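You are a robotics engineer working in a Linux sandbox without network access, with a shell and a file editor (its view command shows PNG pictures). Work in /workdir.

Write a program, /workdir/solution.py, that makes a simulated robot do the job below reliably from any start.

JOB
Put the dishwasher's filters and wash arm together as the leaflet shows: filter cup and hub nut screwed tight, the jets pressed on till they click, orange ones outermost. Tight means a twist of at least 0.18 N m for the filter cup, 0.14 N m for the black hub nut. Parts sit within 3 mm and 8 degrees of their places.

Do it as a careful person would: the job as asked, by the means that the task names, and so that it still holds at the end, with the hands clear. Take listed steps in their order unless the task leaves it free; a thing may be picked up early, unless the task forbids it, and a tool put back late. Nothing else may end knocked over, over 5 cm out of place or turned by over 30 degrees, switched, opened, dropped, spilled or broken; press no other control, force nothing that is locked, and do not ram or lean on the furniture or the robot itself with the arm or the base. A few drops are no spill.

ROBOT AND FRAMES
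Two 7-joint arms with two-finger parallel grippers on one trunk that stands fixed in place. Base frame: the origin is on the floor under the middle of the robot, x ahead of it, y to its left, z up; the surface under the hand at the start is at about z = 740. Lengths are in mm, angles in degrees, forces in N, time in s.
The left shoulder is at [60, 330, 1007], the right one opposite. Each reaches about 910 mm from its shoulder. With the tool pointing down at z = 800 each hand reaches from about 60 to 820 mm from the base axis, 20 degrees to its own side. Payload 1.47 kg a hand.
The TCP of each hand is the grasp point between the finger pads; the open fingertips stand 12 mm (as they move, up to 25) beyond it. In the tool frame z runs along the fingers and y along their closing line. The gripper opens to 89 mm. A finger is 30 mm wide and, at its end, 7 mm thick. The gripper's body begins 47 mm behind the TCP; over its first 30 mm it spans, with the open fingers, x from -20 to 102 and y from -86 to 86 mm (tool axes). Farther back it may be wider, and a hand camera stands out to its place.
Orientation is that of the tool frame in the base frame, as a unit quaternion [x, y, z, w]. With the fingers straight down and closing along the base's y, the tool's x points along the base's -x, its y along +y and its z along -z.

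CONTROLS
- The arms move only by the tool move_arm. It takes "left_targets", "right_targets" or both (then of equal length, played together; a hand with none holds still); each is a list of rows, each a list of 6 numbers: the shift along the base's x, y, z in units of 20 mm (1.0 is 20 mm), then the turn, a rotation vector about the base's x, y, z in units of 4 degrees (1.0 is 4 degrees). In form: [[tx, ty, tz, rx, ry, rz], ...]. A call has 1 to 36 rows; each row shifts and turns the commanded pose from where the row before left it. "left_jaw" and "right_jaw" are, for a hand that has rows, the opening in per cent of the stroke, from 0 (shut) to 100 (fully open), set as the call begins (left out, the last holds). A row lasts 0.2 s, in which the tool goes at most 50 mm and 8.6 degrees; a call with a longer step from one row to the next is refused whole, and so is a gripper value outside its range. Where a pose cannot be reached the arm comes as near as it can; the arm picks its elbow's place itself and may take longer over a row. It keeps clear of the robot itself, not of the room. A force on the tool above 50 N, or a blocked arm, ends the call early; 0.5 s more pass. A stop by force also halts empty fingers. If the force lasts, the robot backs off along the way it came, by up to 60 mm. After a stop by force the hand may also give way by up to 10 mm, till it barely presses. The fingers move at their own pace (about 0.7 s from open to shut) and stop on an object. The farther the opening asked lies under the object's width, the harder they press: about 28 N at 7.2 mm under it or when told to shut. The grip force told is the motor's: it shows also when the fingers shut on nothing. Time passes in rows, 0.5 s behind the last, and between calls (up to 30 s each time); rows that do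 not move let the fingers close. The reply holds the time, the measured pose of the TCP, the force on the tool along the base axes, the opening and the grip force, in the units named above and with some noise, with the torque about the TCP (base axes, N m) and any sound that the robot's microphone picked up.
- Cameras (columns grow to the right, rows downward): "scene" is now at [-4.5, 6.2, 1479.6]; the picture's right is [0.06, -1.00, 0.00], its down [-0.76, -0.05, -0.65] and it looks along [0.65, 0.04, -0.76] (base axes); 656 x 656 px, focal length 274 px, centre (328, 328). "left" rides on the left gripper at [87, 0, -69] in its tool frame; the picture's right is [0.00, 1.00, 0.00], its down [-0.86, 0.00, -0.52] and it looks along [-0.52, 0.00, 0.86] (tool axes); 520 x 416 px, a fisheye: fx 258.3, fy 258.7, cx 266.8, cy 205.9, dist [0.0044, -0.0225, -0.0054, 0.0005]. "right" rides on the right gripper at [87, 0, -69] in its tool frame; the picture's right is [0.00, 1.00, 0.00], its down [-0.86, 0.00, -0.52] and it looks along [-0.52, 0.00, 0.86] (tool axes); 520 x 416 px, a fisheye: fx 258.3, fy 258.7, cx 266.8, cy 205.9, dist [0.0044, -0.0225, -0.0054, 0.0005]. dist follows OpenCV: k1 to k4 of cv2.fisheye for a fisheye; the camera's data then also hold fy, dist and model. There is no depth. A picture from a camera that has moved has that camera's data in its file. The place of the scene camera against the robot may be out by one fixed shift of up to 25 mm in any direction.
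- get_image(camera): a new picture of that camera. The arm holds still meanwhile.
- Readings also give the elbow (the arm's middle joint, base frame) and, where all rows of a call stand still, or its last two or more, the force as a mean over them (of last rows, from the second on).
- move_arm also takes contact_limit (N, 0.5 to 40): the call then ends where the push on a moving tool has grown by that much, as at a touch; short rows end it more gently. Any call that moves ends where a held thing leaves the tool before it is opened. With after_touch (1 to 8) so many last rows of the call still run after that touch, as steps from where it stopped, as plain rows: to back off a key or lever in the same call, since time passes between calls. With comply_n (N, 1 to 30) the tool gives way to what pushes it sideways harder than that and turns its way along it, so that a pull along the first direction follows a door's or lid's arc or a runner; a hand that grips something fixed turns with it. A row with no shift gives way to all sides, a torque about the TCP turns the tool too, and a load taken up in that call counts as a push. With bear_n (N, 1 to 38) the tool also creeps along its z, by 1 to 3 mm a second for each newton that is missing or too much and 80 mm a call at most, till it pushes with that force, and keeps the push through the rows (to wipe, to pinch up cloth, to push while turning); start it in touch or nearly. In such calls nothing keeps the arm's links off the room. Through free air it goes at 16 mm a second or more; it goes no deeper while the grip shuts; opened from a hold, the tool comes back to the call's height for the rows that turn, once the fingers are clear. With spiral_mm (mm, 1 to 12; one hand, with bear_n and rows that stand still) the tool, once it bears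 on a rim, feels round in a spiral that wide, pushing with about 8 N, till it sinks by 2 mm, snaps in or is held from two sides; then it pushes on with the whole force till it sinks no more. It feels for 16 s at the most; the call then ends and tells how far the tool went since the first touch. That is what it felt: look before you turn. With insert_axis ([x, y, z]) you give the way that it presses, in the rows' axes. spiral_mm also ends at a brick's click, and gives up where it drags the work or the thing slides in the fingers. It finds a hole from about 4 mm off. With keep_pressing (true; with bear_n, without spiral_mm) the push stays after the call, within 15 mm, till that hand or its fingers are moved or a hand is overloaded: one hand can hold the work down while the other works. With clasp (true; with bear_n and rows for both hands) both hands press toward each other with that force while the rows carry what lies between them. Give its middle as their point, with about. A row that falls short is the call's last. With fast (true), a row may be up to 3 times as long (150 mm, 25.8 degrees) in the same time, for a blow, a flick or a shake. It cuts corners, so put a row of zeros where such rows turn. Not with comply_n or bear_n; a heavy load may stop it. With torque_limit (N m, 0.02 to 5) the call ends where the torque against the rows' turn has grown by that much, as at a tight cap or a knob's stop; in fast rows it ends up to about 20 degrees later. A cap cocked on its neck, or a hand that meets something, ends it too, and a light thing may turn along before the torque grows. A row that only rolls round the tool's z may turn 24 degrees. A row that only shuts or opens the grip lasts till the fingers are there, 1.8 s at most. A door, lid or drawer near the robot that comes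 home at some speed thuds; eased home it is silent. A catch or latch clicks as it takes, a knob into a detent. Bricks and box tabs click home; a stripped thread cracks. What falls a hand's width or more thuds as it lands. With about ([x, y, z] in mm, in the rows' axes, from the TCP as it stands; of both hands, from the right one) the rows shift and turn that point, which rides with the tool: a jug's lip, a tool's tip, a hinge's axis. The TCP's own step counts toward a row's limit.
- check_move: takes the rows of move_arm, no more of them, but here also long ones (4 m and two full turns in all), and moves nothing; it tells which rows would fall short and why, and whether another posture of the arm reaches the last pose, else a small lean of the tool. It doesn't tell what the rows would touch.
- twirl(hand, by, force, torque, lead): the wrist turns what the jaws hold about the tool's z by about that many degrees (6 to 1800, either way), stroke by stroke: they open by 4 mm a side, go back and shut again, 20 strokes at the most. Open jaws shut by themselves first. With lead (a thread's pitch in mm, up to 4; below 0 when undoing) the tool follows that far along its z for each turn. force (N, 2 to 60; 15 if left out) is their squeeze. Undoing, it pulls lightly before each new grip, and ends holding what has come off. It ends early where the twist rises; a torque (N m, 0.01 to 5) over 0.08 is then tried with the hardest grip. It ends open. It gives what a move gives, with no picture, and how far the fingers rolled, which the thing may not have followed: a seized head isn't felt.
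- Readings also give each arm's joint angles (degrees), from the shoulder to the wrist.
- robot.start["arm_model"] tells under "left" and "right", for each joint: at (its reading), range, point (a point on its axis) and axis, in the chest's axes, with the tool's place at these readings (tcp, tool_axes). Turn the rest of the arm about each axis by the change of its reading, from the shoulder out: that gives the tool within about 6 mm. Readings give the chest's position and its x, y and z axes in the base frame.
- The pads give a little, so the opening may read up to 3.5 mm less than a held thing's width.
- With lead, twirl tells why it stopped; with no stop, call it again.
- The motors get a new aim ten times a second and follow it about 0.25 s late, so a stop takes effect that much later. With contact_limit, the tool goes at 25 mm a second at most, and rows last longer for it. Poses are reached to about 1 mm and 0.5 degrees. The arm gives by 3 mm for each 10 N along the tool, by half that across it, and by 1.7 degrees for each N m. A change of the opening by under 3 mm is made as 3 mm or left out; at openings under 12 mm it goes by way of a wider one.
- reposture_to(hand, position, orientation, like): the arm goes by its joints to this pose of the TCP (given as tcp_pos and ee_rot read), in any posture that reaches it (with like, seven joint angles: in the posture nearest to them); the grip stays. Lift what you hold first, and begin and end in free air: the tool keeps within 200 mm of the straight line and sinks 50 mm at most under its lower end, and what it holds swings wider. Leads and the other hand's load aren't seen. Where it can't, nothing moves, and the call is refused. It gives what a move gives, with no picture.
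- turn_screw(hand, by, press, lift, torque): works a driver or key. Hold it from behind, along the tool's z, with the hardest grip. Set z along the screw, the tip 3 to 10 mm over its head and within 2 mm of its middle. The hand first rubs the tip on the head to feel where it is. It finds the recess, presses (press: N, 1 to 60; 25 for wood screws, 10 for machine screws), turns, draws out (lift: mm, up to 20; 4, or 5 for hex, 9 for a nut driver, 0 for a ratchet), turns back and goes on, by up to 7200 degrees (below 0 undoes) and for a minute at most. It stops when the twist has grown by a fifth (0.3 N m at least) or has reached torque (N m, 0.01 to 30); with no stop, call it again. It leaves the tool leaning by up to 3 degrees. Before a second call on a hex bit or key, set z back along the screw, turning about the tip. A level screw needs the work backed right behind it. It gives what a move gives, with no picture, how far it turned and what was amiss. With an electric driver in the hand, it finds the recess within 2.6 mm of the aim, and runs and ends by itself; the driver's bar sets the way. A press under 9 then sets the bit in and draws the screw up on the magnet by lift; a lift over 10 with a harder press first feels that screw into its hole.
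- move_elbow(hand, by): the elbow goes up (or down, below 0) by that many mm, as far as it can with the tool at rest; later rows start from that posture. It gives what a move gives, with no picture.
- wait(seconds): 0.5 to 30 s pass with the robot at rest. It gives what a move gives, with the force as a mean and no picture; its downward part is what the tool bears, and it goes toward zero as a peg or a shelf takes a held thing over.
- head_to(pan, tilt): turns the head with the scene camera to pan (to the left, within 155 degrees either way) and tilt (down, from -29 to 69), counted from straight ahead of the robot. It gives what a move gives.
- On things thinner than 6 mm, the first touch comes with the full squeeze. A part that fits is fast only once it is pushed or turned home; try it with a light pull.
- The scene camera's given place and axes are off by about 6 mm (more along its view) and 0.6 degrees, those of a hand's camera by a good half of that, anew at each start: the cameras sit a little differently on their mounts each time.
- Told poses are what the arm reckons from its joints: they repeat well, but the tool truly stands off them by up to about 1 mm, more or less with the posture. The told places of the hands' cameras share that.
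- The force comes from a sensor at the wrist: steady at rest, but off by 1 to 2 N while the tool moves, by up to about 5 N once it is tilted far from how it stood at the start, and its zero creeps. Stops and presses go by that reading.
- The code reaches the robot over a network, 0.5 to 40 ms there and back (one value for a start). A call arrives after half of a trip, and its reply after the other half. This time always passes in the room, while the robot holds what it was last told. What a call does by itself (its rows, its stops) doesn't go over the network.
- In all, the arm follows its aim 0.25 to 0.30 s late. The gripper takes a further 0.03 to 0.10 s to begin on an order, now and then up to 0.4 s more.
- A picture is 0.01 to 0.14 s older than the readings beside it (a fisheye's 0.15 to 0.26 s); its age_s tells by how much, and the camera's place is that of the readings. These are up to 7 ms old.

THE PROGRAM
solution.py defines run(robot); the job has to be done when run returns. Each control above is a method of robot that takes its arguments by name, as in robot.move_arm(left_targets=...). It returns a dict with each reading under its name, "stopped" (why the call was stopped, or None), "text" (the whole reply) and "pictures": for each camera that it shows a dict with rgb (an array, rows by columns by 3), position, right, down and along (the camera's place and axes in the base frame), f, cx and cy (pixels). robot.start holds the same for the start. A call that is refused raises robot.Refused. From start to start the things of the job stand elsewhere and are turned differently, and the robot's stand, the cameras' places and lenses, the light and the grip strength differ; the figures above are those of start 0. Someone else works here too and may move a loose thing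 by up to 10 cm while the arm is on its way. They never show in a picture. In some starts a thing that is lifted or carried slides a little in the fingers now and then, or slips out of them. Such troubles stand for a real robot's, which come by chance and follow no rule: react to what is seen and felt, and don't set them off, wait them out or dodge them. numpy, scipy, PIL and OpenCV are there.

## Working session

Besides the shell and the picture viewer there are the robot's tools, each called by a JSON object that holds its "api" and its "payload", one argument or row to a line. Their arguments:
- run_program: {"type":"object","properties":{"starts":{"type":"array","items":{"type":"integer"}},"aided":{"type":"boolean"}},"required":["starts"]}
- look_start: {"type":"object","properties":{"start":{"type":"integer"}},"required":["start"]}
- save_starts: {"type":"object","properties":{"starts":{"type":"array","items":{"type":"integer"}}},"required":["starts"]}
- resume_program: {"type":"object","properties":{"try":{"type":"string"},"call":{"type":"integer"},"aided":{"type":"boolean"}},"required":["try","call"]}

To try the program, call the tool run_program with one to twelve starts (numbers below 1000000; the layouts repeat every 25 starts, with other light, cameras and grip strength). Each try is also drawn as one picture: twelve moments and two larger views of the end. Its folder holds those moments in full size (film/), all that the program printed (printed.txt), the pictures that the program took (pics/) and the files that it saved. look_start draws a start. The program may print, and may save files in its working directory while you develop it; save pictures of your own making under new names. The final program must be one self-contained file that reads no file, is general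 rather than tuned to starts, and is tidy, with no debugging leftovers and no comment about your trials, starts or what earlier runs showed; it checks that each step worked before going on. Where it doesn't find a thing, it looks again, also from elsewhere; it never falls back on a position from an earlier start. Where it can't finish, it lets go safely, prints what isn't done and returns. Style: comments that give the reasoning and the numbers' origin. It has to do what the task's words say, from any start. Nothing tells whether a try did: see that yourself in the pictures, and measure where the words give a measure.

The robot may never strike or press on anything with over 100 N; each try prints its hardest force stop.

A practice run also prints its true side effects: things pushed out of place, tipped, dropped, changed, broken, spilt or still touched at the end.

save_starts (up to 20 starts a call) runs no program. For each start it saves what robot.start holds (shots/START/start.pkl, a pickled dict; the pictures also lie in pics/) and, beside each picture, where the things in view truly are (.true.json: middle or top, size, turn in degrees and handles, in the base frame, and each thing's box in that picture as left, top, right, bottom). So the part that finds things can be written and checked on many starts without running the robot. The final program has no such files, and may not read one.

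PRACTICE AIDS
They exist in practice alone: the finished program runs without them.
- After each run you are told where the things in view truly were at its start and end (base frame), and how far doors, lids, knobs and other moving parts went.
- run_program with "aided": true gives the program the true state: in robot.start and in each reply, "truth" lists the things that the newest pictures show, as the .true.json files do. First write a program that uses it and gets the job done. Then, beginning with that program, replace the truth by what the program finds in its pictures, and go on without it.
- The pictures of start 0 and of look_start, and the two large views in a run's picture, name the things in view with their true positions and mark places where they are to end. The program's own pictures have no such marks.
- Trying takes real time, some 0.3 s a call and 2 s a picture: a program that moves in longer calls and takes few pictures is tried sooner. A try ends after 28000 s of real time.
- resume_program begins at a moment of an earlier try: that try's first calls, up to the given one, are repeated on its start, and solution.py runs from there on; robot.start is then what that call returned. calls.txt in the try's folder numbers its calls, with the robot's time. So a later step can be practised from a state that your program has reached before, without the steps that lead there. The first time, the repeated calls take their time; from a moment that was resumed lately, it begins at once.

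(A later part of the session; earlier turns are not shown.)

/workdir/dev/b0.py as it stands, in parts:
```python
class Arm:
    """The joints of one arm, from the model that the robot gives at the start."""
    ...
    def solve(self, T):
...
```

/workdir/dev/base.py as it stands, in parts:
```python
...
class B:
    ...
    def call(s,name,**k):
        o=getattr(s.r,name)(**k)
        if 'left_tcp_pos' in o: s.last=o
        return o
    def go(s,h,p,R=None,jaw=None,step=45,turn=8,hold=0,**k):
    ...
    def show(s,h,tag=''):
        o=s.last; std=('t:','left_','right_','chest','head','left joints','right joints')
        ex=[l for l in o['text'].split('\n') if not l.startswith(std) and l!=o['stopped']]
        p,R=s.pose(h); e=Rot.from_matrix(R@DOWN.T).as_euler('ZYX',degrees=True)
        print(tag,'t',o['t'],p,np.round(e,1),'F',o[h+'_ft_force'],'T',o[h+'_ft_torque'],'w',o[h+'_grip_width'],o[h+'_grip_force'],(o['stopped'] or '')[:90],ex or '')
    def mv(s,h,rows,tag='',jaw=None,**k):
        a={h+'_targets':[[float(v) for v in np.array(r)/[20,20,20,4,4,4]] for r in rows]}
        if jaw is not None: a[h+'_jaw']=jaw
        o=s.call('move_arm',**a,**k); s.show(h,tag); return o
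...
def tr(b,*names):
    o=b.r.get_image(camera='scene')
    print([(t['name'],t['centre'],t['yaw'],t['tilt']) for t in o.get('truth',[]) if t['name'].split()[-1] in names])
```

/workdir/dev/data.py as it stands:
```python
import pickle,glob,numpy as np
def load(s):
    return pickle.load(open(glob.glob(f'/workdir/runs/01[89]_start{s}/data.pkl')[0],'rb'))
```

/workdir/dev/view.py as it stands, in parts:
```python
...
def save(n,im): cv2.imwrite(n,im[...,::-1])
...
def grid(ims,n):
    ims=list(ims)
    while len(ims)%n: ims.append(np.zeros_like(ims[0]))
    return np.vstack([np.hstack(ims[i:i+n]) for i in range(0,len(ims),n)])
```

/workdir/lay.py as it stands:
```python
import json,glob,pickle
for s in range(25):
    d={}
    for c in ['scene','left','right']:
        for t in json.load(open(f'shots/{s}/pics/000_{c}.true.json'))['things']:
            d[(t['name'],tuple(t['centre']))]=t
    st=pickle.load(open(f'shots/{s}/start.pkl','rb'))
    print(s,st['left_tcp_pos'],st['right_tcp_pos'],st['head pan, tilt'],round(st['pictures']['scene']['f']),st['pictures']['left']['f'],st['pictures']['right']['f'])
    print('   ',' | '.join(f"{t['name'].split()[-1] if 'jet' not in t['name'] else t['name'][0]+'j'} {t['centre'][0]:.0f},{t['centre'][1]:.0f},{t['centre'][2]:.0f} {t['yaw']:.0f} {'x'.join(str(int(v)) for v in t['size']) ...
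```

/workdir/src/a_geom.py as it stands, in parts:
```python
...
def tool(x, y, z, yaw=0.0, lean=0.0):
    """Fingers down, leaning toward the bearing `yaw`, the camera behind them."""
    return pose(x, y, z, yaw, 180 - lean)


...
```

```bash
cd /workdir; cat dev/base.py; cat solution.py | tail -80; python lay.py
```

```text
import numpy as np, cv2, pickle, json
np.set_printoptions(suppress=True,linewidth=200)
from scipy.spatial.transform import Rotation as Rot
DOWN=np.diag([-1.,1.,-1.])
def Rz(a): return Rot.from_euler('z',a,degrees=True).as_matrix()
def Ry(a): return Rot.from_euler('y',a,degrees=True).as_matrix()
def Rx(a): return Rot.from_euler('x',a,degrees=True).as_matrix()
class B:
    def __init__(s,robot):
        s.r=robot; s.last=robot.start; s.n=0
    def pose(s,h):
        return np.array(s.last[h+'_tcp_pos'],float),Rot.from_quat(s.last[h+'_ee_rot']).as_matrix()
    def call(s,name,**k):
        o=getattr(s.r,name)(**k)
        if 'left_tcp_pos' in o: s.last=o
        return o
    def go(s,h,p,R=None,jaw=None,step=45,turn=8,hold=0,**k):
        p0,R0=s.pose(h)
        if R is None: R=R0
        d=np.array(p,float)-p0; w=Rot.from_matrix(R@R0.T).as_rotvec(degrees=True)
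        n=max(1,int(np.ceil(max(np.linalg.norm(d)/step,np.linalg.norm(w)/turn))))
        rows=[list(d/n/20)+list(w/n/4)]*n+[[0]*6]*hold
        while rows:
            a={h+'_targets':[[float(v) for v in r] for r in rows[:36]]}; rows=rows[36:]
            if jaw is not None: a[h+'_jaw']=jaw
            o=s.call('move_arm',**a,**k)
            if o['stopped']: print('STOP',o['stopped']); break
        return o
    def pic(s,cam,name=None):
        o=s.r.get_image(camera=cam); p=o['pictures'][cam]
        if name: pickle.dump((p,{k:v for k,v in o.items() if k!='pictures'},{k:v for k,v in s.last.items() if k!='pictures'}),open(name+'.pkl','wb'))
        return p
    def show(s,h,tag=''):
        o=s.last; std=('t:','left_','right_','chest','head','left joints','right joints')
        ex=[l for l in o['text'].split('\n') if not l.startswith(std) and l!=o['stopped']]
        p,R=s.pose(h); e=Rot.from_matrix(R@DOWN.T).as_euler('ZYX',degrees=True)
        print(tag,'t',o['t'],p,np.round(e,1),'F',o[h+'_ft_force'],'T',o[h+'_ft_torque'],'w',o[h+'_grip_width'],o[h+'_grip_force'],(o['stopped'] or '')[:90],ex or '')
    def mv(s,h,rows,tag='',jaw=None,**k):
        a={h+'_targets':[[float(v) for v in np.array(r)/[20,20,20,4,4,4]] for r in rows]}
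        if jaw is not None: a[h+'_jaw']=jaw
        o=s.call('move_arm',**a,**k); s.show(h,tag); return o
    def fine(s,h,p,R=None,**k):
        s.go(h,p,R,**k); s.go(h,p,R,hold=1); s.show(h,f'fine {np.round(p,1)}')
def tip(w): return 12+55*np.sqrt(1-((w/2-9)/55)**2)-42.04
def W(c,yaw,x,y=0): return np.array(c,float)+(Rz(yaw)@[x,y,0])[:2]
Z=[0]*6
su=(478.7,-13.8); uy=143.05
def tr(b,*names):
    o=b.r.get_image(camera='scene')
    print([(t['name'],t['centre'],t['yaw'],t['tilt']) for t in o.get('truth',[]) if t['name'].split()[-1] in names])

    def __init__(self, model, chest, side):
        self.side = side
        self.at = np.array(model["at"])
        self.limits = np.array(model["range"])
        self.points = np.array(model["point"]) + chest
        self.axes = np.array(model["axis"]) / norm(model["axis"], axis=1)[:, None]
        self.tcp = np.eye(4)
        self.tcp[:3, :3] = Rotation.from_matrix(np.transpose(model["tool_axes"])).as_matrix()
        self.tcp[:3, 3] = np.add(model["tcp"], chest)
        self.shoulder = self.points[0]

    def forward(self, joints):
        """The tool's pose, and how it changes with each joint (per radian)."""
        T, points, axes = np.eye(4), [], []
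        for point, axis, turn in zip(self.points, self.axes, joints - self.at):
            points.append(apply(T, point))
            axes.append(T[:3, :3] @ axis)
            link = nudge([0, 0, 0, *(axis * turn)])
            link[:3, 3] = point - link[:3, :3] @ point
            T = T @ link
        T = T @ self.tcp
        return T, np.c_[np.cross(axes, T[:3, 3] - points), axes].T

    def bearing(self, x, y):
        return math.degrees(math.atan2(y - self.shoulder[1], x - self.shoulder[0]))

    def solve(self, T):
        bearing = self.bearing(*T[:2, 3])
        roll = self.side * (yaw_of(T) - bearing) - 180
        joints = np.array([-self.side * bearing, 10, 0, 100, 0, 70, roll])
        free = [0, 1, 3, 4, 5, 6]
        for _ in range(14):
            now, change = self.forward(joints)
            miss = step_between(now, T)
            if norm(miss) < 0.3:
                joints[6] = wrap(joints[6])
                inside = (joints > self.limits[:, 0] + 8) & (joints < self.limits[:, 1] - 8)
                return joints if inside.all() and joints[3] > 36 else None
            turn = np.degrees(np.linalg.solve(change[:, free], np.r_[miss[:3], np.radians(miss[3:])]))
            joints[free] += turn * min(1, 30 / abs(turn).max())
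        return None
import pickle
def run(robot):
    st=robot.start; views=[]; last=[st]; truth={}
    arms={h:Arm(st['arm_model'][h],np.array(st['chest position']),s) for h,s in (('left',1),('right',-1))}
    def go(h,x,y,z,rel,lean=0):
        a=arms[h]; T=tool(x,y,z,a.bearing(x,y)+a.side*rel,lean); q=a.solve(T)
        if q is None: print('no ik',h,x,y,z,rel); return False
        try: o=robot.reposture_to(hand=h,position=T[:3,3].tolist(),orientation=Rotation.from_matrix(T[:3,:3]).as_quat().tolist(),like=q.tolist())
        except robot.Refused as e: print('refused',h,x,y,z,rel,e); return False
        last[0]=o
        if o['stopped'] or abs(q-o[h+'_joint angles']).max()>4: print(h,x,y,z,rel,o['stopped'],np.round(q),o[h+'_joint angles'])
        return True
    def look(h,tag):
        o=robot.wait(seconds=.5); r=robot.get_image(camera=h)
        T=np.eye(4); T[:3,3]=o[h+'_tcp_pos']; T[:3,:3]=Rotation.from_quat(o[h+'_ee_rot']).as_matrix()
        for t in r['truth']: truth[t['name'],tuple(t['centre'])]=t
        views.append(dict(hand=h,tag=tag,T=T,pic=r['pictures'][h],truth=r['truth'],width=o[h+'_grip_width']))
    park={'left':(270,480,1060,25),'right':(310,-370,1060,25)}
    for h in park: go(h,*park[h])
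    for h,ys in (('left',(420,120)),('right',(-350,-90))):
        rels=[30,150,270]
        for x,y in ((400,ys[0]),(640,ys[0]),(640,ys[1]),(400,ys[1])):
            for rel in rels:
                if go(h,x,y,1030,rel): look(h,'survey')
            rels=rels[::-1]
        a=arms[h]
        big=[t for t in truth.values() if t['name'].split()[-1] in ('sump','screen','arm') and t['centre'][1]>-330]
        c=np.array(min(big,key=lambda t:norm(t['centre'][:2]-a.shoulder[:2])-150*('sump' in t['name']))['centre'][:2])
        d=c-a.shoulder[:2]; c=a.shoulder[:2]+d*min(1,640/norm(d)); c[0]=min(c[0],690)
        go(h,*c,1000,30)
        for z,rels in((950,(30,120,210,300)),(890,(330,240,150,60))):
            for rel in rels:
                if go(h,*c,z,rel): look(h,'low')
        go(h,*c,1000,30); go(h,*park[h])
    r=robot.get_image(camera='scene')
    for t in r['truth']: truth[t['name'],tuple(t['centre'])]=t
    pickle.dump(dict(views=views,truth=list(truth.values()),scene=r['pictures']['scene'],start={k:v for k,v in st.items()}),open('data.pkl','wb'))
    print(len(views),len(truth),last[0]['t'])
0 [425.3, 182.1, 1041.4] [416.4, -202.8, 1034.8] [3.7, 49.4] 274 258.3 258.3
    nut 715,-399,749 3 32x32x19 | strainer 523,276,754 -102 40x40x29 | sump 713,226,796 -43 179x120x112 | cup 652,430,760 -138 48x48x40 | ring 718,418,744 93 28x27x9 | oj 593,-171,747 -9 22x22x15 | oj 615,-257,747 164 22x22x15 | screen 521,57,750 90 140x108x20 | arm 730,-116,751 75 278x44x23 | yj 592,-76,747 127 18x18x15 | yj 633,2,747 -44 18x18x15
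1 [365.7, 139.4, 1079.5] [434.2, -159.6, 1020.0] [7.4, 51.1] 329 258.3 258.3
    nut 437,-195,749 -50 32x32x19 | strainer 745,298,754 -147 40x40x29 | sump 656,77,796 16 179x120x112 | cup 673,520,760 -100 48x48x40 | ring 709,397,744 89 28x27x9 | oj 493,242,747 -74 22x22x15 | oj 510,-43,747 88 22x22x15 | screen 568,389,750 138 140x108x20 | arm 704,-190,751 -95 278x44x23 | yj 432,153,747 89 18x18x15 | yj 620,223,747 -97 18x18x15
2 [431.1, 167.9, 997.0] [388.1, -251.7, 1104.6] [3.5, 53.1] 295 258.3 258.3
    nut 356,-166,749 27 32x32x19 | strainer 610,207,754 43 40x40x29 | sump 623,63,796 -1 179x120x112 | cup 518,457,760 -3 48x48x40 | ring 704,336,744 78 28x27x9 | oj 458,-168,747 117 22x22x15 | oj 553,-46,747 22 22x22x15 | screen 477,232,750 34 140x108x20 | arm 584,-304,751 -34 278x44x23 | yj 499,66,747 171 18x18x15 | yj 663,-87,747 -83 18x18x15
3 [430.6, 170.5, 1074.2] [408.1, -217.9, 1090.4] [-2.0, 50.1] 253 258.3 258.3
    nut 596,-157,749 170 32x32x19 | strainer 706,478,754 -127 40x40x29 | sump 713,-43,796 -78 179x120x112 | cup 586,429,760 -157 48x48x40 | ring 525,118,744 -4 28x27x9 | oj 417,-62,747 -123 22x22x15 | oj 504,-223,747 56 22x22x15 | screen 595,235,750 110 140x108x20 | arm 849,-327,751 -50 278x44x23 | yj 551,-358,747 136 18x18x15 | yj 672,115,747 -54 18x18x15
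4 [435.8, 155.1, 1018.7] [464.1, -263.7, 1020.8] [10.2, 59.4] 321 258.3 258.3
    nut 613,-245,749 134 32x32x19 | strainer 484,431,754 -26 40x40x29 | sump 580,18,796 105 179x120x112 | cup 694,479,760 60 48x48x40 | ring 752,101,744 -91 28x27x9 | oj 489,-153,747 98 22x22x15 | oj 696,137,747 77 22x22x15 | screen 721,312,750 94 140x108x20 | arm 820,-283,751 105 278x44x23 | yj 621,208,747 60 18x18x15 | yj 719,-209,747 -32 18x18x15
5 [380.0, 570.8, 1068.8] [423.3, -187.2, 1061.9] [-6.6, 55.9] 259 258.3 258.3
    nut 543,-129,749 31 32x32x19 | strainer 549,225,754 180 40x40x29 | sump 413,62,796 163 179x120x112 | cup 756,153,760 -20 48x48x40 | ring 651,278,744 177 28x27x9 | oj 514,-300,747 -5 22x22x15 | oj 568,-361,747 17 22x22x15 | screen 717,3,750 -164 140x108x20 | arm 745,-275,751 -53 278x44x23 | yj 562,-37,747 89 18x18x15 | yj 629,-101,747 -94 18x18x15
6 [445.8, 124.3, 1042.4] [453.9, -305.1, 1010.5] [0.2, 50.8] 248 258.3 258.3
    nut 720,-337,749 -153 32x32x19 | strainer 424,252,754 2 40x40x29 | sump 561,-137,796 -87 179x120x112 | cup 591,376,760 137 48x48x40 | ring 721,301,744 -4 28x27x9 | oj 464,-169,747 -178 22x22x15 | oj 531,40,747 -3 22x22x15 | screen 752,161,750 -36 140x108x20 | arm 776,-156,751 -77 278x44x23 | yj 536,81,747 75 18x18x15 | yj 672,-255,747 -44 18x18x15
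7 [431.6, 167.9, 1074.1] [468.2, -274.8, 996.0] [3.6, 52.7] 249 258.3 258.3
    nut 480,-224,749 93 32x32x19 | strainer 426,401,754 172 40x40x29 | sump 659,1,796 4 179x120x112 | cup 632,426,760 17 48x48x40 | ring 674,334,744 24 28x27x9 | oj 483,-53,747 1 22x22x15 | oj 501,79,747 -90 22x22x15 | screen 523,218,750 -151 140x108x20 | arm 688,-319,751 109 278x44x23 | yj 430,-327,747 106 18x18x15 | yj 433,-35,747 -113 18x18x15
8 [388.3, 54.1, 1056.7] [401.1, -231.3, 1081.6] [2.7, 54.2] 251 258.3 258.3
    nut 715,-183,749 -39 32x32x19 | strainer 655,44,754 30 40x40x29 | sump 469,-7,796 143 179x120x112 | cup 576,366,760 111 48x48x40 | ring 752,309,744 -174 28x27x9 | oj 340,-204,747 9 22x22x15 | oj 552,-160,747 130 22x22x15 | screen 489,233,750 -106 140x108x20 | arm 633,-201,751 -88 278x44x23 | yj 449,-183,747 86 18x18x15 | yj 550,-320,747 55 18x18x15
9 [460.5, 225.7, 996.2] [378.0, -105.1, 1072.3] [1.4, 52.3] 309 258.3 258.3
    nut 568,87,749 16 32x32x19 | strainer 479,304,754 161 40x40x29 | sump 742,103,796 -31 179x120x112 | cup 502,160,760 77 48x48x40 | ring 567,357,744 76 28x27x9 | oj 489,-98,747 177 22x22x15 | oj 778,-166,747 32 22x22x15 | screen 754,354,750 157 140x108x20 | arm 682,-202,751 80 278x44x23 | yj 567,34,747 50 18x18x15 | yj 588,-73,747 -121 18x18x15
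10 [432.6, 164.2, 1037.8] [420.2, -194.8, 1032.0] [6.4, 51.5] 250 258.3 258.3
    nut 421,18,749 37 32x32x19 | strainer 706,277,754 -18 40x40x29 | sump 535,136,796 -165 179x120x112 | cup 716,146,760 115 48x48x40 | ring 615,452,744 153 28x27x9 | oj 441,-123,747 -49 22x22x15 | oj 573,-309,747 146 22x22x15 | screen 453,320,750 150 140x108x20 | arm 717,-195,751 91 278x44x23 | yj 638,-67,747 154 18x18x15 | yj 657,-114,747 -71 18x18x15
11 [354.0, 602.1, 1032.2] [373.6, -121.0, 1069.2] [4.5, 50.9] 247 258.3 258.3
    nut 498,-79,749 -151 32x32x19 | strainer 808,424,754 -3 40x40x29 | sump 685,61,796 34 179x120x112 | cup 765,222,760 50 48x48x40 | ring 527,390,744 27 28x27x9 | oj 523,74,747 1 22x22x15 | oj 578,-257,747 -73 22x22x15 | screen 630,327,750 84 140x108x20 | arm 694,-341,751 -107 278x44x23 | yj 452,85,747 135 18x18x15 | yj 537,129,747 178 18x18x15
12 [351.5, 172.8, 1102.3] [433.2, -164.6, 1038.1] [0.9, 54.3] 280 258.3 258.3
    nut 666,-57,749 106 32x32x19 | strainer 594,200,754 -107 40x40x29 | sump 441,73,796 49 179x120x112 | cup 569,451,760 89 48x48x40 | ring 709,162,744 128 28x27x9 | oj 482,-108,747 -85 22x22x15 | oj 553,-145,747 5 22x22x15 | screen 390,340,750 -165 140x108x20 | arm 665,-324,751 74 278x44x23 | yj 618,111,747 -42 18x18x15 | yj 699,0,747 -159 18x18x15
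13 [321.5, 633.3, 1019.7] [441.1, -139.0, 1027.9] [10.4, 43.3] 324 258.3 258.3
    nut 528,-204,749 -179 32x32x19 | strainer 735,347,754 37 40x40x29 | sump 477,221,796 -98 179x120x112 | cup 602,492,760 -140 48x48x40 | ring 762,422,744 -119 28x27x9 | oj 454,-101,747 -77 22x22x15 | oj 675,81,747 94 22x22x15 | screen 779,524,750 172 140x108x20 | arm 727,-154,751 -72 278x44x23 | yj 616,122,747 -89 18x18x15 | yj 629,-58,747 106 18x18x15
14 [388.2, 50.5, 1059.4] [400.9, -231.7, 1034.6] [-1.3, 52.6] 262 258.3 258.3
    nut 464,-379,749 65 32x32x19 | strainer 698,375,754 71 40x40x29 | sump 454,-38,796 5 179x120x112 | cup 715,143,760 -109 48x48x40 | ring 726,66,744 -53 28x27x9 | oj 470,-330,747 80 22x22x15 | oj 564,-452,747 127 22x22x15 | screen 470,248,750 -90 140x108x20 | arm 700,-184,751 -104 278x44x23 | yj 577,-74,747 171 18x18x15 | yj 613,-239,747 -25 18x18x15
15 [374.9, 113.1, 1097.5] [402.7, -228.0, 1037.6] [4.7, 52.1] 278 258.3 258.3
    nut 736,-13,749 -155 32x32x19 | strainer 599,224,754 108 40x40x29 | sump 489,-16,796 -134 179x120x112 | cup 792,159,760 -82 48x48x40 | ring 534,396,744 101 28x27x9 | oj 655,-106,747 -21 22x22x15 | oj 679,95,747 174 22x22x15 | screen 785,450,750 -148 140x108x20 | arm 774,-252,751 95 278x44x23 | yj 555,-216,747 -59 18x18x15 | yj 669,-182,747 -175 18x18x15
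16 [418.3, 196.8, 1063.0] [447.2, -119.5, 1019.4] [10.4, 51.8] 261 258.3 258.3
    nut 405,-105,749 -48 32x32x19 | strainer 674,570,754 -129 40x40x29 | sump 604,93,796 -168 179x120x112 | cup 676,457,760 -101 48x48x40 | ring 675,315,744 -135 28x27x9 | oj 712,-124,747 -160 22x22x15 | oj 726,246,747 -90 22x22x15 | screen 510,355,750 -27 140x108x20 | arm 786,-220,751 -94 278x44x23 | yj 591,-96,747 -104 18x18x15 | yj 656,-226,747 -120 18x18x15
17 [396.5, 546.9, 1096.5] [496.7, -304.0, 1006.2] [0.8, 45.3] 315 258.3 258.3
    nut 582,-432,749 -131 32x32x19 | strainer 430,387,754 1 40x40x29 | sump 672,-28,796 -92 179x120x112 | cup 712,159,760 -80 48x48x40 | ring 479,-36,744 -80 28x27x9 | oj 524,-86,747 -58 22x22x15 | oj 638,-210,747 -102 22x22x15 | screen 503,151,750 147 140x108x20 | arm 716,-303,751 85 278x44x23 | yj 470,-154,747 -35 18x18x15 | yj 773,55,747 1 18x18x15
18 [502.5, 58.8, 1027.1] [394.3, -242.1, 1093.9] [1.7, 50.6] 294 258.3 258.3
    nut 521,-170,749 70 32x32x19 | strainer 402,190,754 26 40x40x29 | sump 527,8,796 -81 179x120x112 | cup 590,396,760 -152 48x48x40 | ring 702,28,744 16 28x27x9 | leaflet 905,58,873 -88 420x193x265 | oj 687,82,747 97 22x22x15 | oj 706,-406,747 103 22x22x15 | screen 561,229,750 -76 140x108x20 | arm 689,-208,751 -90 278x44x23 | yj 507,-306,747 69 18x18x15 | yj 751,-288,747 130 18x18x15
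19 [477.7, 221.2, 1002.3] [438.2, -148.7, 1014.0] [5.6, 55.8] 261 258.3 258.3
    nut 492,-200,749 -113 32x32x19 | strainer 602,362,754 -9 40x40x29 | sump 672,175,796 6 179x120x112 | cup 422,211,760 112 48x48x40 | ring 538,325,744 -172 28x27x9 | oj 595,-142,747 34 22x22x15 | oj 614,-21,747 -158 22x22x15 | screen 425,65,750 88 140x108x20 | arm 728,-144,751 -109 278x44x23 | yj 486,-129,747 78 18x18x15 | yj 574,-266,747 11 18x18x15
20 [416.7, 201.2, 1051.0] [381.2, -90.1, 1060.1] [10.9, 49.5] 267 258.3 258.3
    nut 700,-8,749 122 32x32x19 | strainer 414,427,754 165 40x40x29 | sump 697,155,796 168 179x120x112 | cup 488,351,760 -80 48x48x40 | ring 709,340,744 -94 28x27x9 | oj 513,221,747 -2 22x22x15 | oj 655,47,747 25 22x22x15 | screen 464,26,750 -91 140x108x20 | arm 745,-225,751 -89 278x44x23 | yj 552,-216,747 180 18x18x15 | yj 733,283,747 87 18x18x15
21 [449.7, 110.1, 1036.3] [449.1, -324.9, 1052.4] [0.9, 59.2] 323 258.3 258.3
    nut 712,-38,749 11 32x32x19 | strainer 656,270,754 -72 40x40x29 | sump 369,-138,796 -142 179x120x112 | cup 755,168,760 56 48x48x40 | ring 524,84,744 -43 28x27x9 | oj 634,1,747 79 22x22x15 | oj 818,-233,747 -12 22x22x15 | screen 483,371,750 -174 140x108x20 | arm 582,-316,751 70 278x44x23 | yj 482,-269,747 -144 18x18x15 | yj 588,185,747 51 18x18x15
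22 [481.6, 98.0, 1073.2] [431.0, -307.6, 1006.7] [4.6, 51.6] 297 258.3 258.3
    nut 478,-261,749 -122 32x32x19 | strainer 438,323,754 174 40x40x29 | sump 626,-8,796 -94 179x120x112 | cup 576,233,760 124 48x48x40 | ring 742,24,744 146 28x27x9 | oj 579,-229,747 101 22x22x15 | oj 740,-72,747 -55 22x22x15 | screen 444,-51,750 158 140x108x20 | arm 716,-358,751 -86 278x44x23 | yj 411,-203,747 122 18x18x15 | yj 565,129,747 -130 18x18x15
23 [452.4, 99.6, 1012.8] [356.8, -295.0, 1100.0] [-1.5, 53.7] 286 258.3 258.3
    nut 613,-143,749 158 32x32x19 | strainer 616,107,754 -72 40x40x29 | sump 577,-31,796 -5 179x120x112 | cup 688,318,760 22 48x48x40 | ring 721,41,744 34 28x27x9 | oj 434,92,747 -32 22x22x15 | oj 477,-347,747 68 22x22x15 | screen 462,226,750 57 140x108x20 | arm 714,-233,751 -91 278x44x23 | yj 342,-122,747 -68 18x18x15 | yj 510,-151,747 73 18x18x15
24 [369.8, 128.6, 1086.3] [572.7, -306.8, 1003.3] [2.6, 54.3] 304 258.3 258.3
    nut 432,-1,749 -106 32x32x19 | strainer 475,116,754 -74 40x40x29 | sump 606,13,796 -94 179x120x112 | cup 570,203,760 93 48x48x40 | ring 710,413,744 -6 28x27x9 | oj 705,-172,747 -61 22x22x15 | oj 734,-9,747 -95 22x22x15 | screen 420,378,750 -124 140x108x20 | arm 588,-352,751 123 278x44x23 | yj 610,-118,747 -67 18x18x15 | yj 663,156,747 96 18x18x15
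```

View /workdir/start0/pics/000_scene.png

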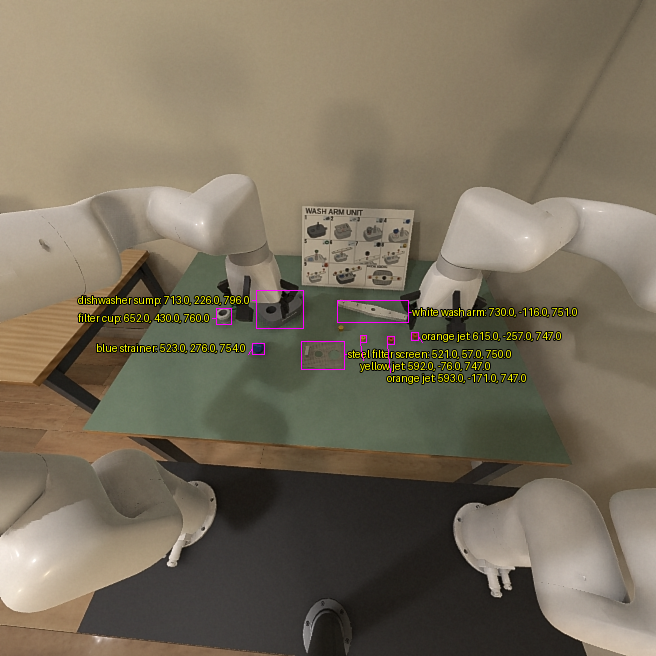

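```bash
cd /workdir; cat > /tmp/t.py <<'E'
import sys; sys.path.insert(0,'dev')
import data; from view import *
d=data.load(3)
save('/tmp/a.png',grid([v['pic']['rgb'] for v in d['views'] if v['tag']=='survey'][::2],4))
print(d['views'][0]['pic'].keys()); print(d['views'][0]['truth'][:2]); print(d['start'].keys()); print(d['start']['text'])
print([t for t in d['truth'] if 'leaf' in t['name']])
E
python /tmp/t.py
```

```text
dict_keys(['position', 'right', 'down', 'along', 'f', 'cx', 'cy', 'fy', 'dist', 'model', 'age_s', 'rgb'])
[{'name': 'dishwasher sump', 'centre': [713.0, -43.0, 796.0], 'size': [179.0, 120.0, 112.0], 'yaw': -78.0, 'tilt': 0, 'foot_top_z': [740.0, 852.0]}, {'name': 'steel filter screen', 'centre': [595.0, 235.0, 750.0], 'size': [140.0, 108.0, 20.0], 'yaw': 110.0, 'tilt': 0, 'foot_top_z': [740.0, 760.0]}]
dict_keys(['stopped', 'text', 't', 'left_tcp_pos', 'left_ee_rot', 'left_ft_force', 'left_ft_torque', 'left_grip_width', 'left_grip_force', 'left_joint angles', 'left_elbow', 'right_tcp_pos', 'right_ee_rot', 'right_ft_force', 'right_ft_torque', 'right_grip_width', 'right_grip_force', 'right_joint angles', 'right_elbow', 'chest position', 'chest axes', 'head pan, tilt', 'truth', 'pictures', 'arm_model'])
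t: 0.0
left_tcp_pos: [430.6, 170.5, 1074.2]
left_ee_rot: [0.0, 1.0, -0.001, 0.001]
left_ft_force: [0.0, 0.0, 0.0]
left_ft_torque: [0.0, 0.0, 0.0]
left_grip_width: 88.8
left_grip_force: 0.0
left_joint angles: [39.3, -15.2, -13.8, 114.7, -3.6, 80.1, -153.4]
left_elbow: [46.0, 357.0, 1303.0]
right_tcp_pos: [408.1, -217.9, 1090.4]
right_ee_rot: [0.0, 1.0, 0.0, 0.0]
right_ft_force: [0.0, 0.0, 0.0]
right_ft_torque: [0.0, 0.0, 0.0]
right_grip_width: 88.8
right_grip_force: 0.1
right_joint angles: [78.9, -34.2, -44.0, 116.9, -23.0, 89.2, -139.4]
right_elbow: [70.1, -467.9, 1271.1]
chest position: [-0.1, 0.1, 1007.0]
chest axes: [[1.0, -0.0002, 0.0], [0.0002, 1.0, 0.0], [0.0, 0.0, 1.0]]
head pan, tilt: [-2.0, 50.1]
[{'name': 'leaflet', 'centre': [970.0, 45.0, 873.0], 'size': [420.0, 193.0, 265.0], 'yaw': -86.0, 'tilt': 0, 'foot_top_z': [740.0, 1005.0]}]
```

View /tmp/a.png

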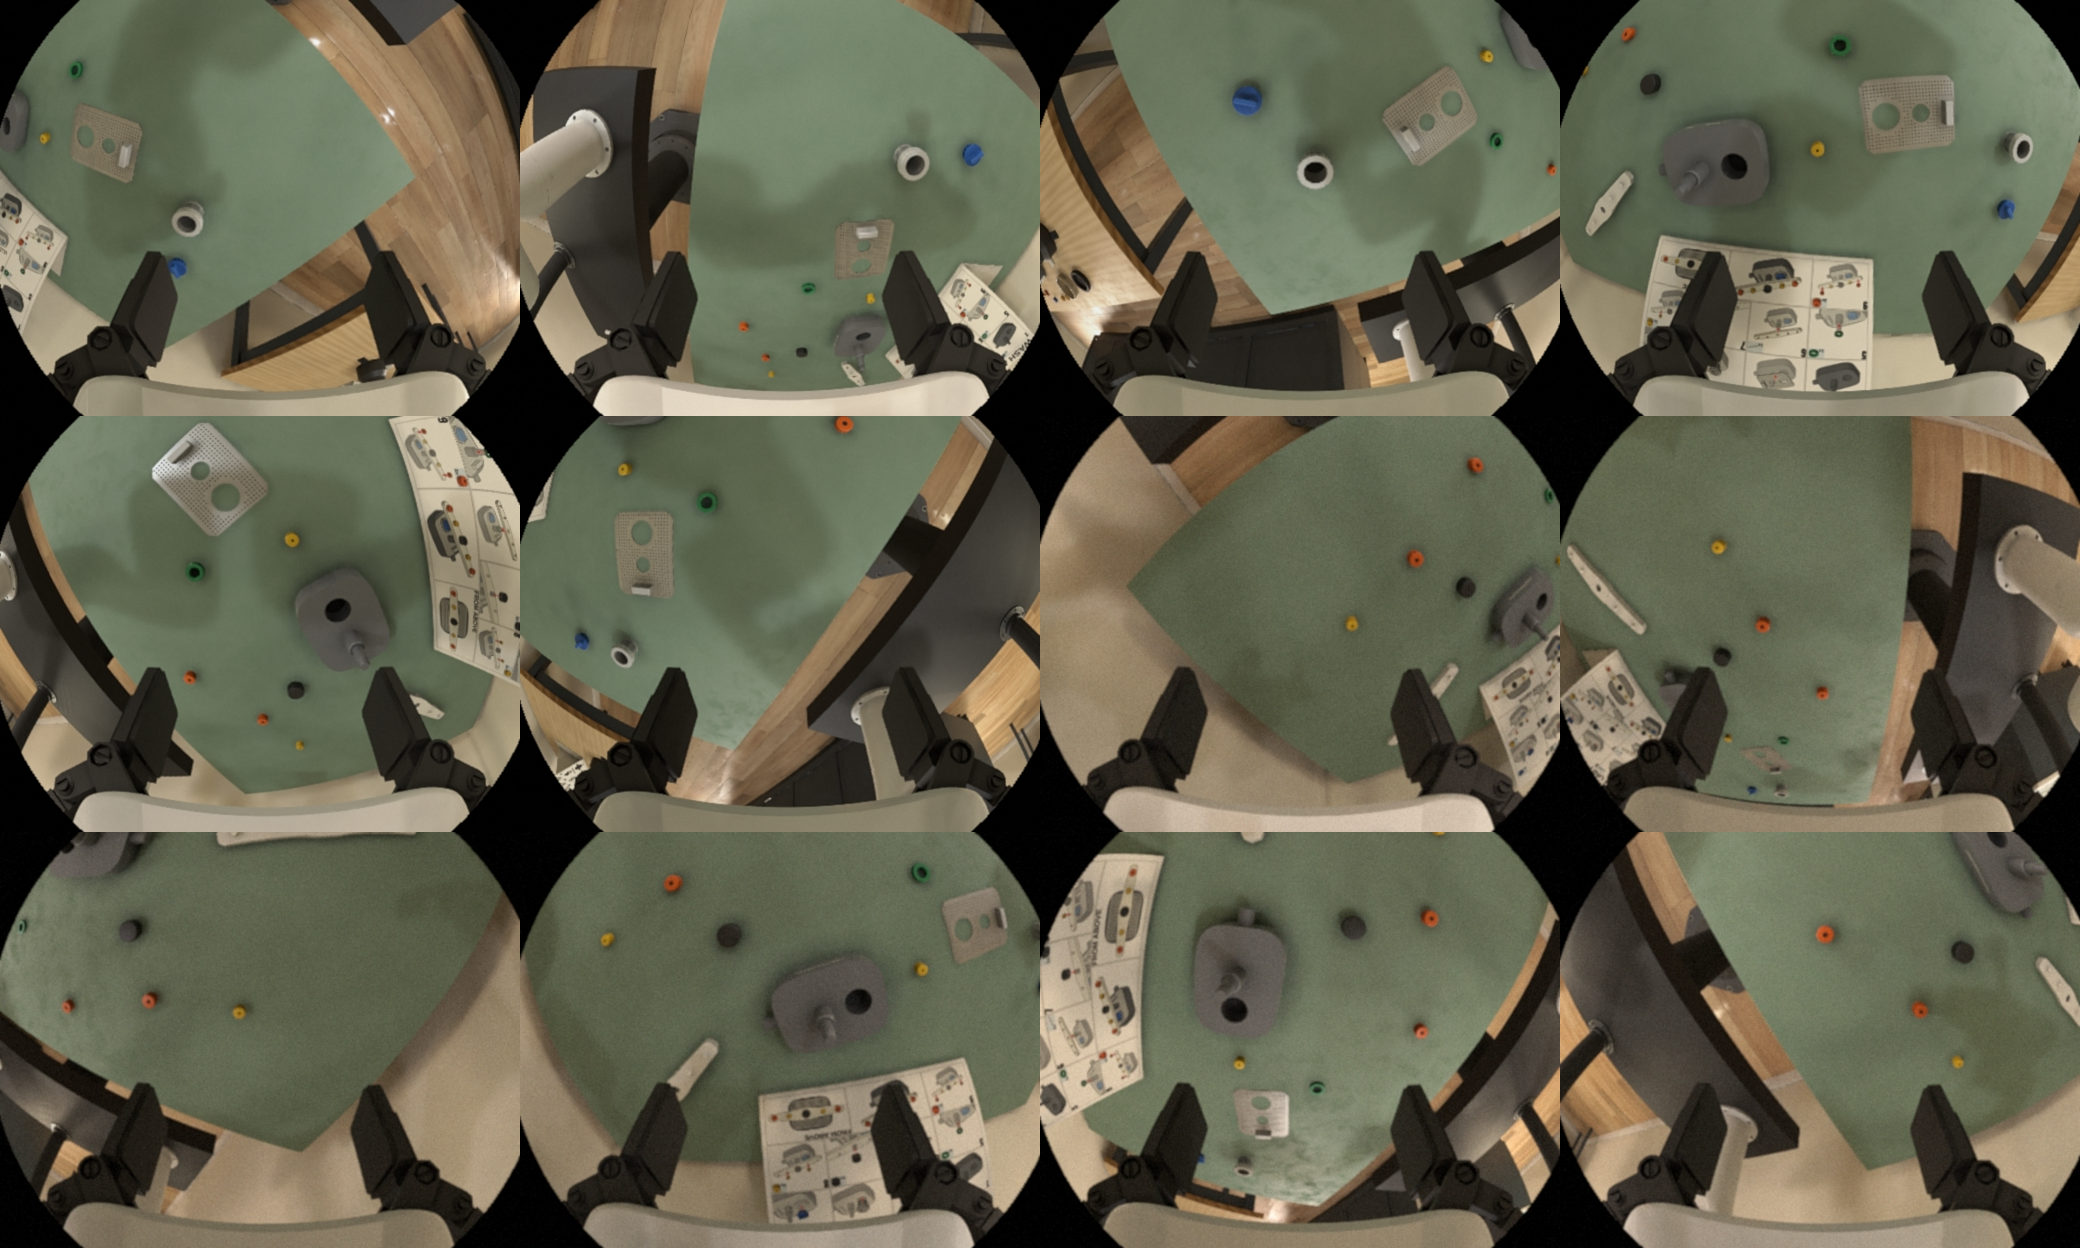

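```bash
cd /workdir; ls runs runs/014_start8 | head -70; cat > /tmp/x.py <<'E'
def run(robot):
    st=robot.start
    a=Arm(st['arm_model']['left'],np.array(st['chest position']),1)
    b=B(robot); h='left'
    def fly(x,y,z,yaw):
        T=tool(x,y,z,yaw); q=a.solve(T)
        b.call('reposture_to',hand=h,position=T[:3,3].tolist(),orientation=Rotation.from_matrix(T[:3,:3]).as_quat().tolist(),like=q.tolist()); b.show(h,'fly')
    fly(466.8,-4.2,930,53)
    b.go(h,[466.8,-4.2,818],jaw=50,contact_limit=8); b.show(h)
    b.mv(h,[Z]*5,'shut',jaw=0)
    b.mv(h,[[0,0,5,0,0,0]]*4+[Z]*3,'lift')
    tr(b,'sump')
    b.mv(h,[[-12,6,0,0,0,8]]*10+[Z]*3,'move')
    tr(b,'sump')
    b.mv(h,[[0,0,-5,0,0,0]]*5,'down',contact_limit=8)
    b.mv(h,[Z]*5,'open',jaw=60)
    b.mv(h,[[0,0,30,0,0,0]]*5,'up')
    tr(b,'sump')
E
cat src/a_geom.py dev/b0.py dev/base.py /tmp/x.py > solution.py
```

```text
runs:
002_start1
004_start0
005_start0
006_start8
007_start8
008_start8
009_start8
010_start8
011_start8
012_start8
013_start8
014_start8
015_start8
016_start1
016_start10
016_start12
016_start14
016_start18
016_start2
016_start21
016_start24
016_start7
016_start8
017_start7
018_start1
019_start0
019_start10
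019_start11
019_start12
019_start2
019_start3
019_start4
019_start5
019_start6
019_start7
019_start8
019_start9

runs/014_start8:
calls.txt
film
film.png
n2.pkl
pics
printed.txt
solution.py
```

{"api": "run_program", "payload": {
  "starts": [8],
  "aided": true
}}

```text
start 8: the program ran to its end; ended at 19 s after 11 calls; force stops 0; side effects: none; picture: runs/020_start8/film.png
truly, at the start (base frame, mm): dishwasher sump middle [469.0, -7.0, 796.0], turned 143.0 degrees; steel filter screen middle [489.0, 233.0, 750.0], turned -106.0 degrees; blue strainer middle [655.0, 44.0, 754.0], turned 30.0 degrees; green bearing ring middle [752.0, 309.0, 744.0], turned -174.0 degrees; white wash arm middle [633.0, -201.0, 751.0], turned -88.0 degrees; filter cup middle [576.0, 366.0, 760.0], turned 111.0 degrees; black hub nut middle [715.0, -183.0, 749.0], turned -39.0 degrees; yellow jet middle [550.0, -320.0, 747.0], turned 55.0 degrees; yellow jet middle [449.0, -183.0, 747.0], turned 86.0 degrees; orange jet middle [340.0, -204.0, 747.0], turned 9.0 degrees; orange jet middle [552.0, -160.0, 747.0], turned 130.0 degrees
truly, at the end (base frame, mm): dishwasher sump middle [348.0, 58.0, 796.0], turned -137.0 degrees; steel filter screen middle [489.0, 233.0, 750.0], turned -106.0 degrees; blue strainer middle [655.0, 44.0, 754.0], turned 30.0 degrees; green bearing ring middle [752.0, 309.0, 744.0], turned -174.0 degrees; white wash arm middle [633.0, -201.0, 751.0], turned -88.0 degrees; filter cup middle [576.0, 366.0, 760.0], turned 111.0 degrees; black hub nut middle [715.0, -183.0, 749.0], turned -39.0 degrees; yellow jet middle [550.0, -320.0, 747.0], turned 55.0 degrees; yellow jet middle [449.0, -183.0, 747.0], turned 86.0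 degrees; orange jet middle [340.0, -204.0, 747.0], turned 9.0 degrees; orange jet middle [552.0, -160.0, 747.0], turned 130.0 degrees
fly t 1.8 [467.   -4.2 929.8] [53.2 -0.2  0.2] F [0.7, -0.1, -0.2] T [0.01, 0.1, -0.01] w 88.8 0.1  
 t 6.9 [466.1  -4.  818.2] [53.2  0.1 -0.1] F [0.5, -0.2, 0.1] T [0.03, 0.08, 0.0] w 44.4 0.1  
shut t 8.9 [466.5  -4.3 818.3] [53.2  0.  -0.3] F [3.1, -1.9, 0.3] T [0.23, 0.4, -0.01] w 25.9 28.2  
lift t 10.8 [465.9  -3.7 837.4] [53.2 -0.   0.3] F [0.7, -0.2, -12.9] T [0.11, 0.21, 0.0] w 25.9 28.0  
[('dishwasher sump', [468.0, -6.0, 815.0], 143.0, 0)]
move t 14.1 [346.3  55.9 838. ] [132.6  -0.2  -0.1] F [0.9, -0.1, -13.4] T [-0.08, 0.25, 0.0] w 25.9 28.1  
[('dishwasher sump', [349.0, 58.0, 816.0], -137.0, 0)]
down t 15.9 [345.9  56.4 818.3] [133.2  -0.2   0.1] F [0.5, 1.0, -11.1] T [-0.17, 0.24, 0.01] w 25.9 27.7 stopped in row 5 (left hand): the force on the tool changed by as much as was asked; the c 
open t 17.6 [346.9  55.6 818.2] [133.2  -0.2   0.1] F [0.3, 0.0, -0.2] T [0.0, 0.05, 0.01] w 53.5 0.0  
up t 19.2 [346.7  55.9 968.1] [133.2  -0.1   0. ] F [0.2, -0.3, -0.2] T [0.04, 0.04, 0.0] w 53.5 0.2  
[('dishwasher sump', [348.0, 58.0, 796.0], -137.0, 0)]
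```

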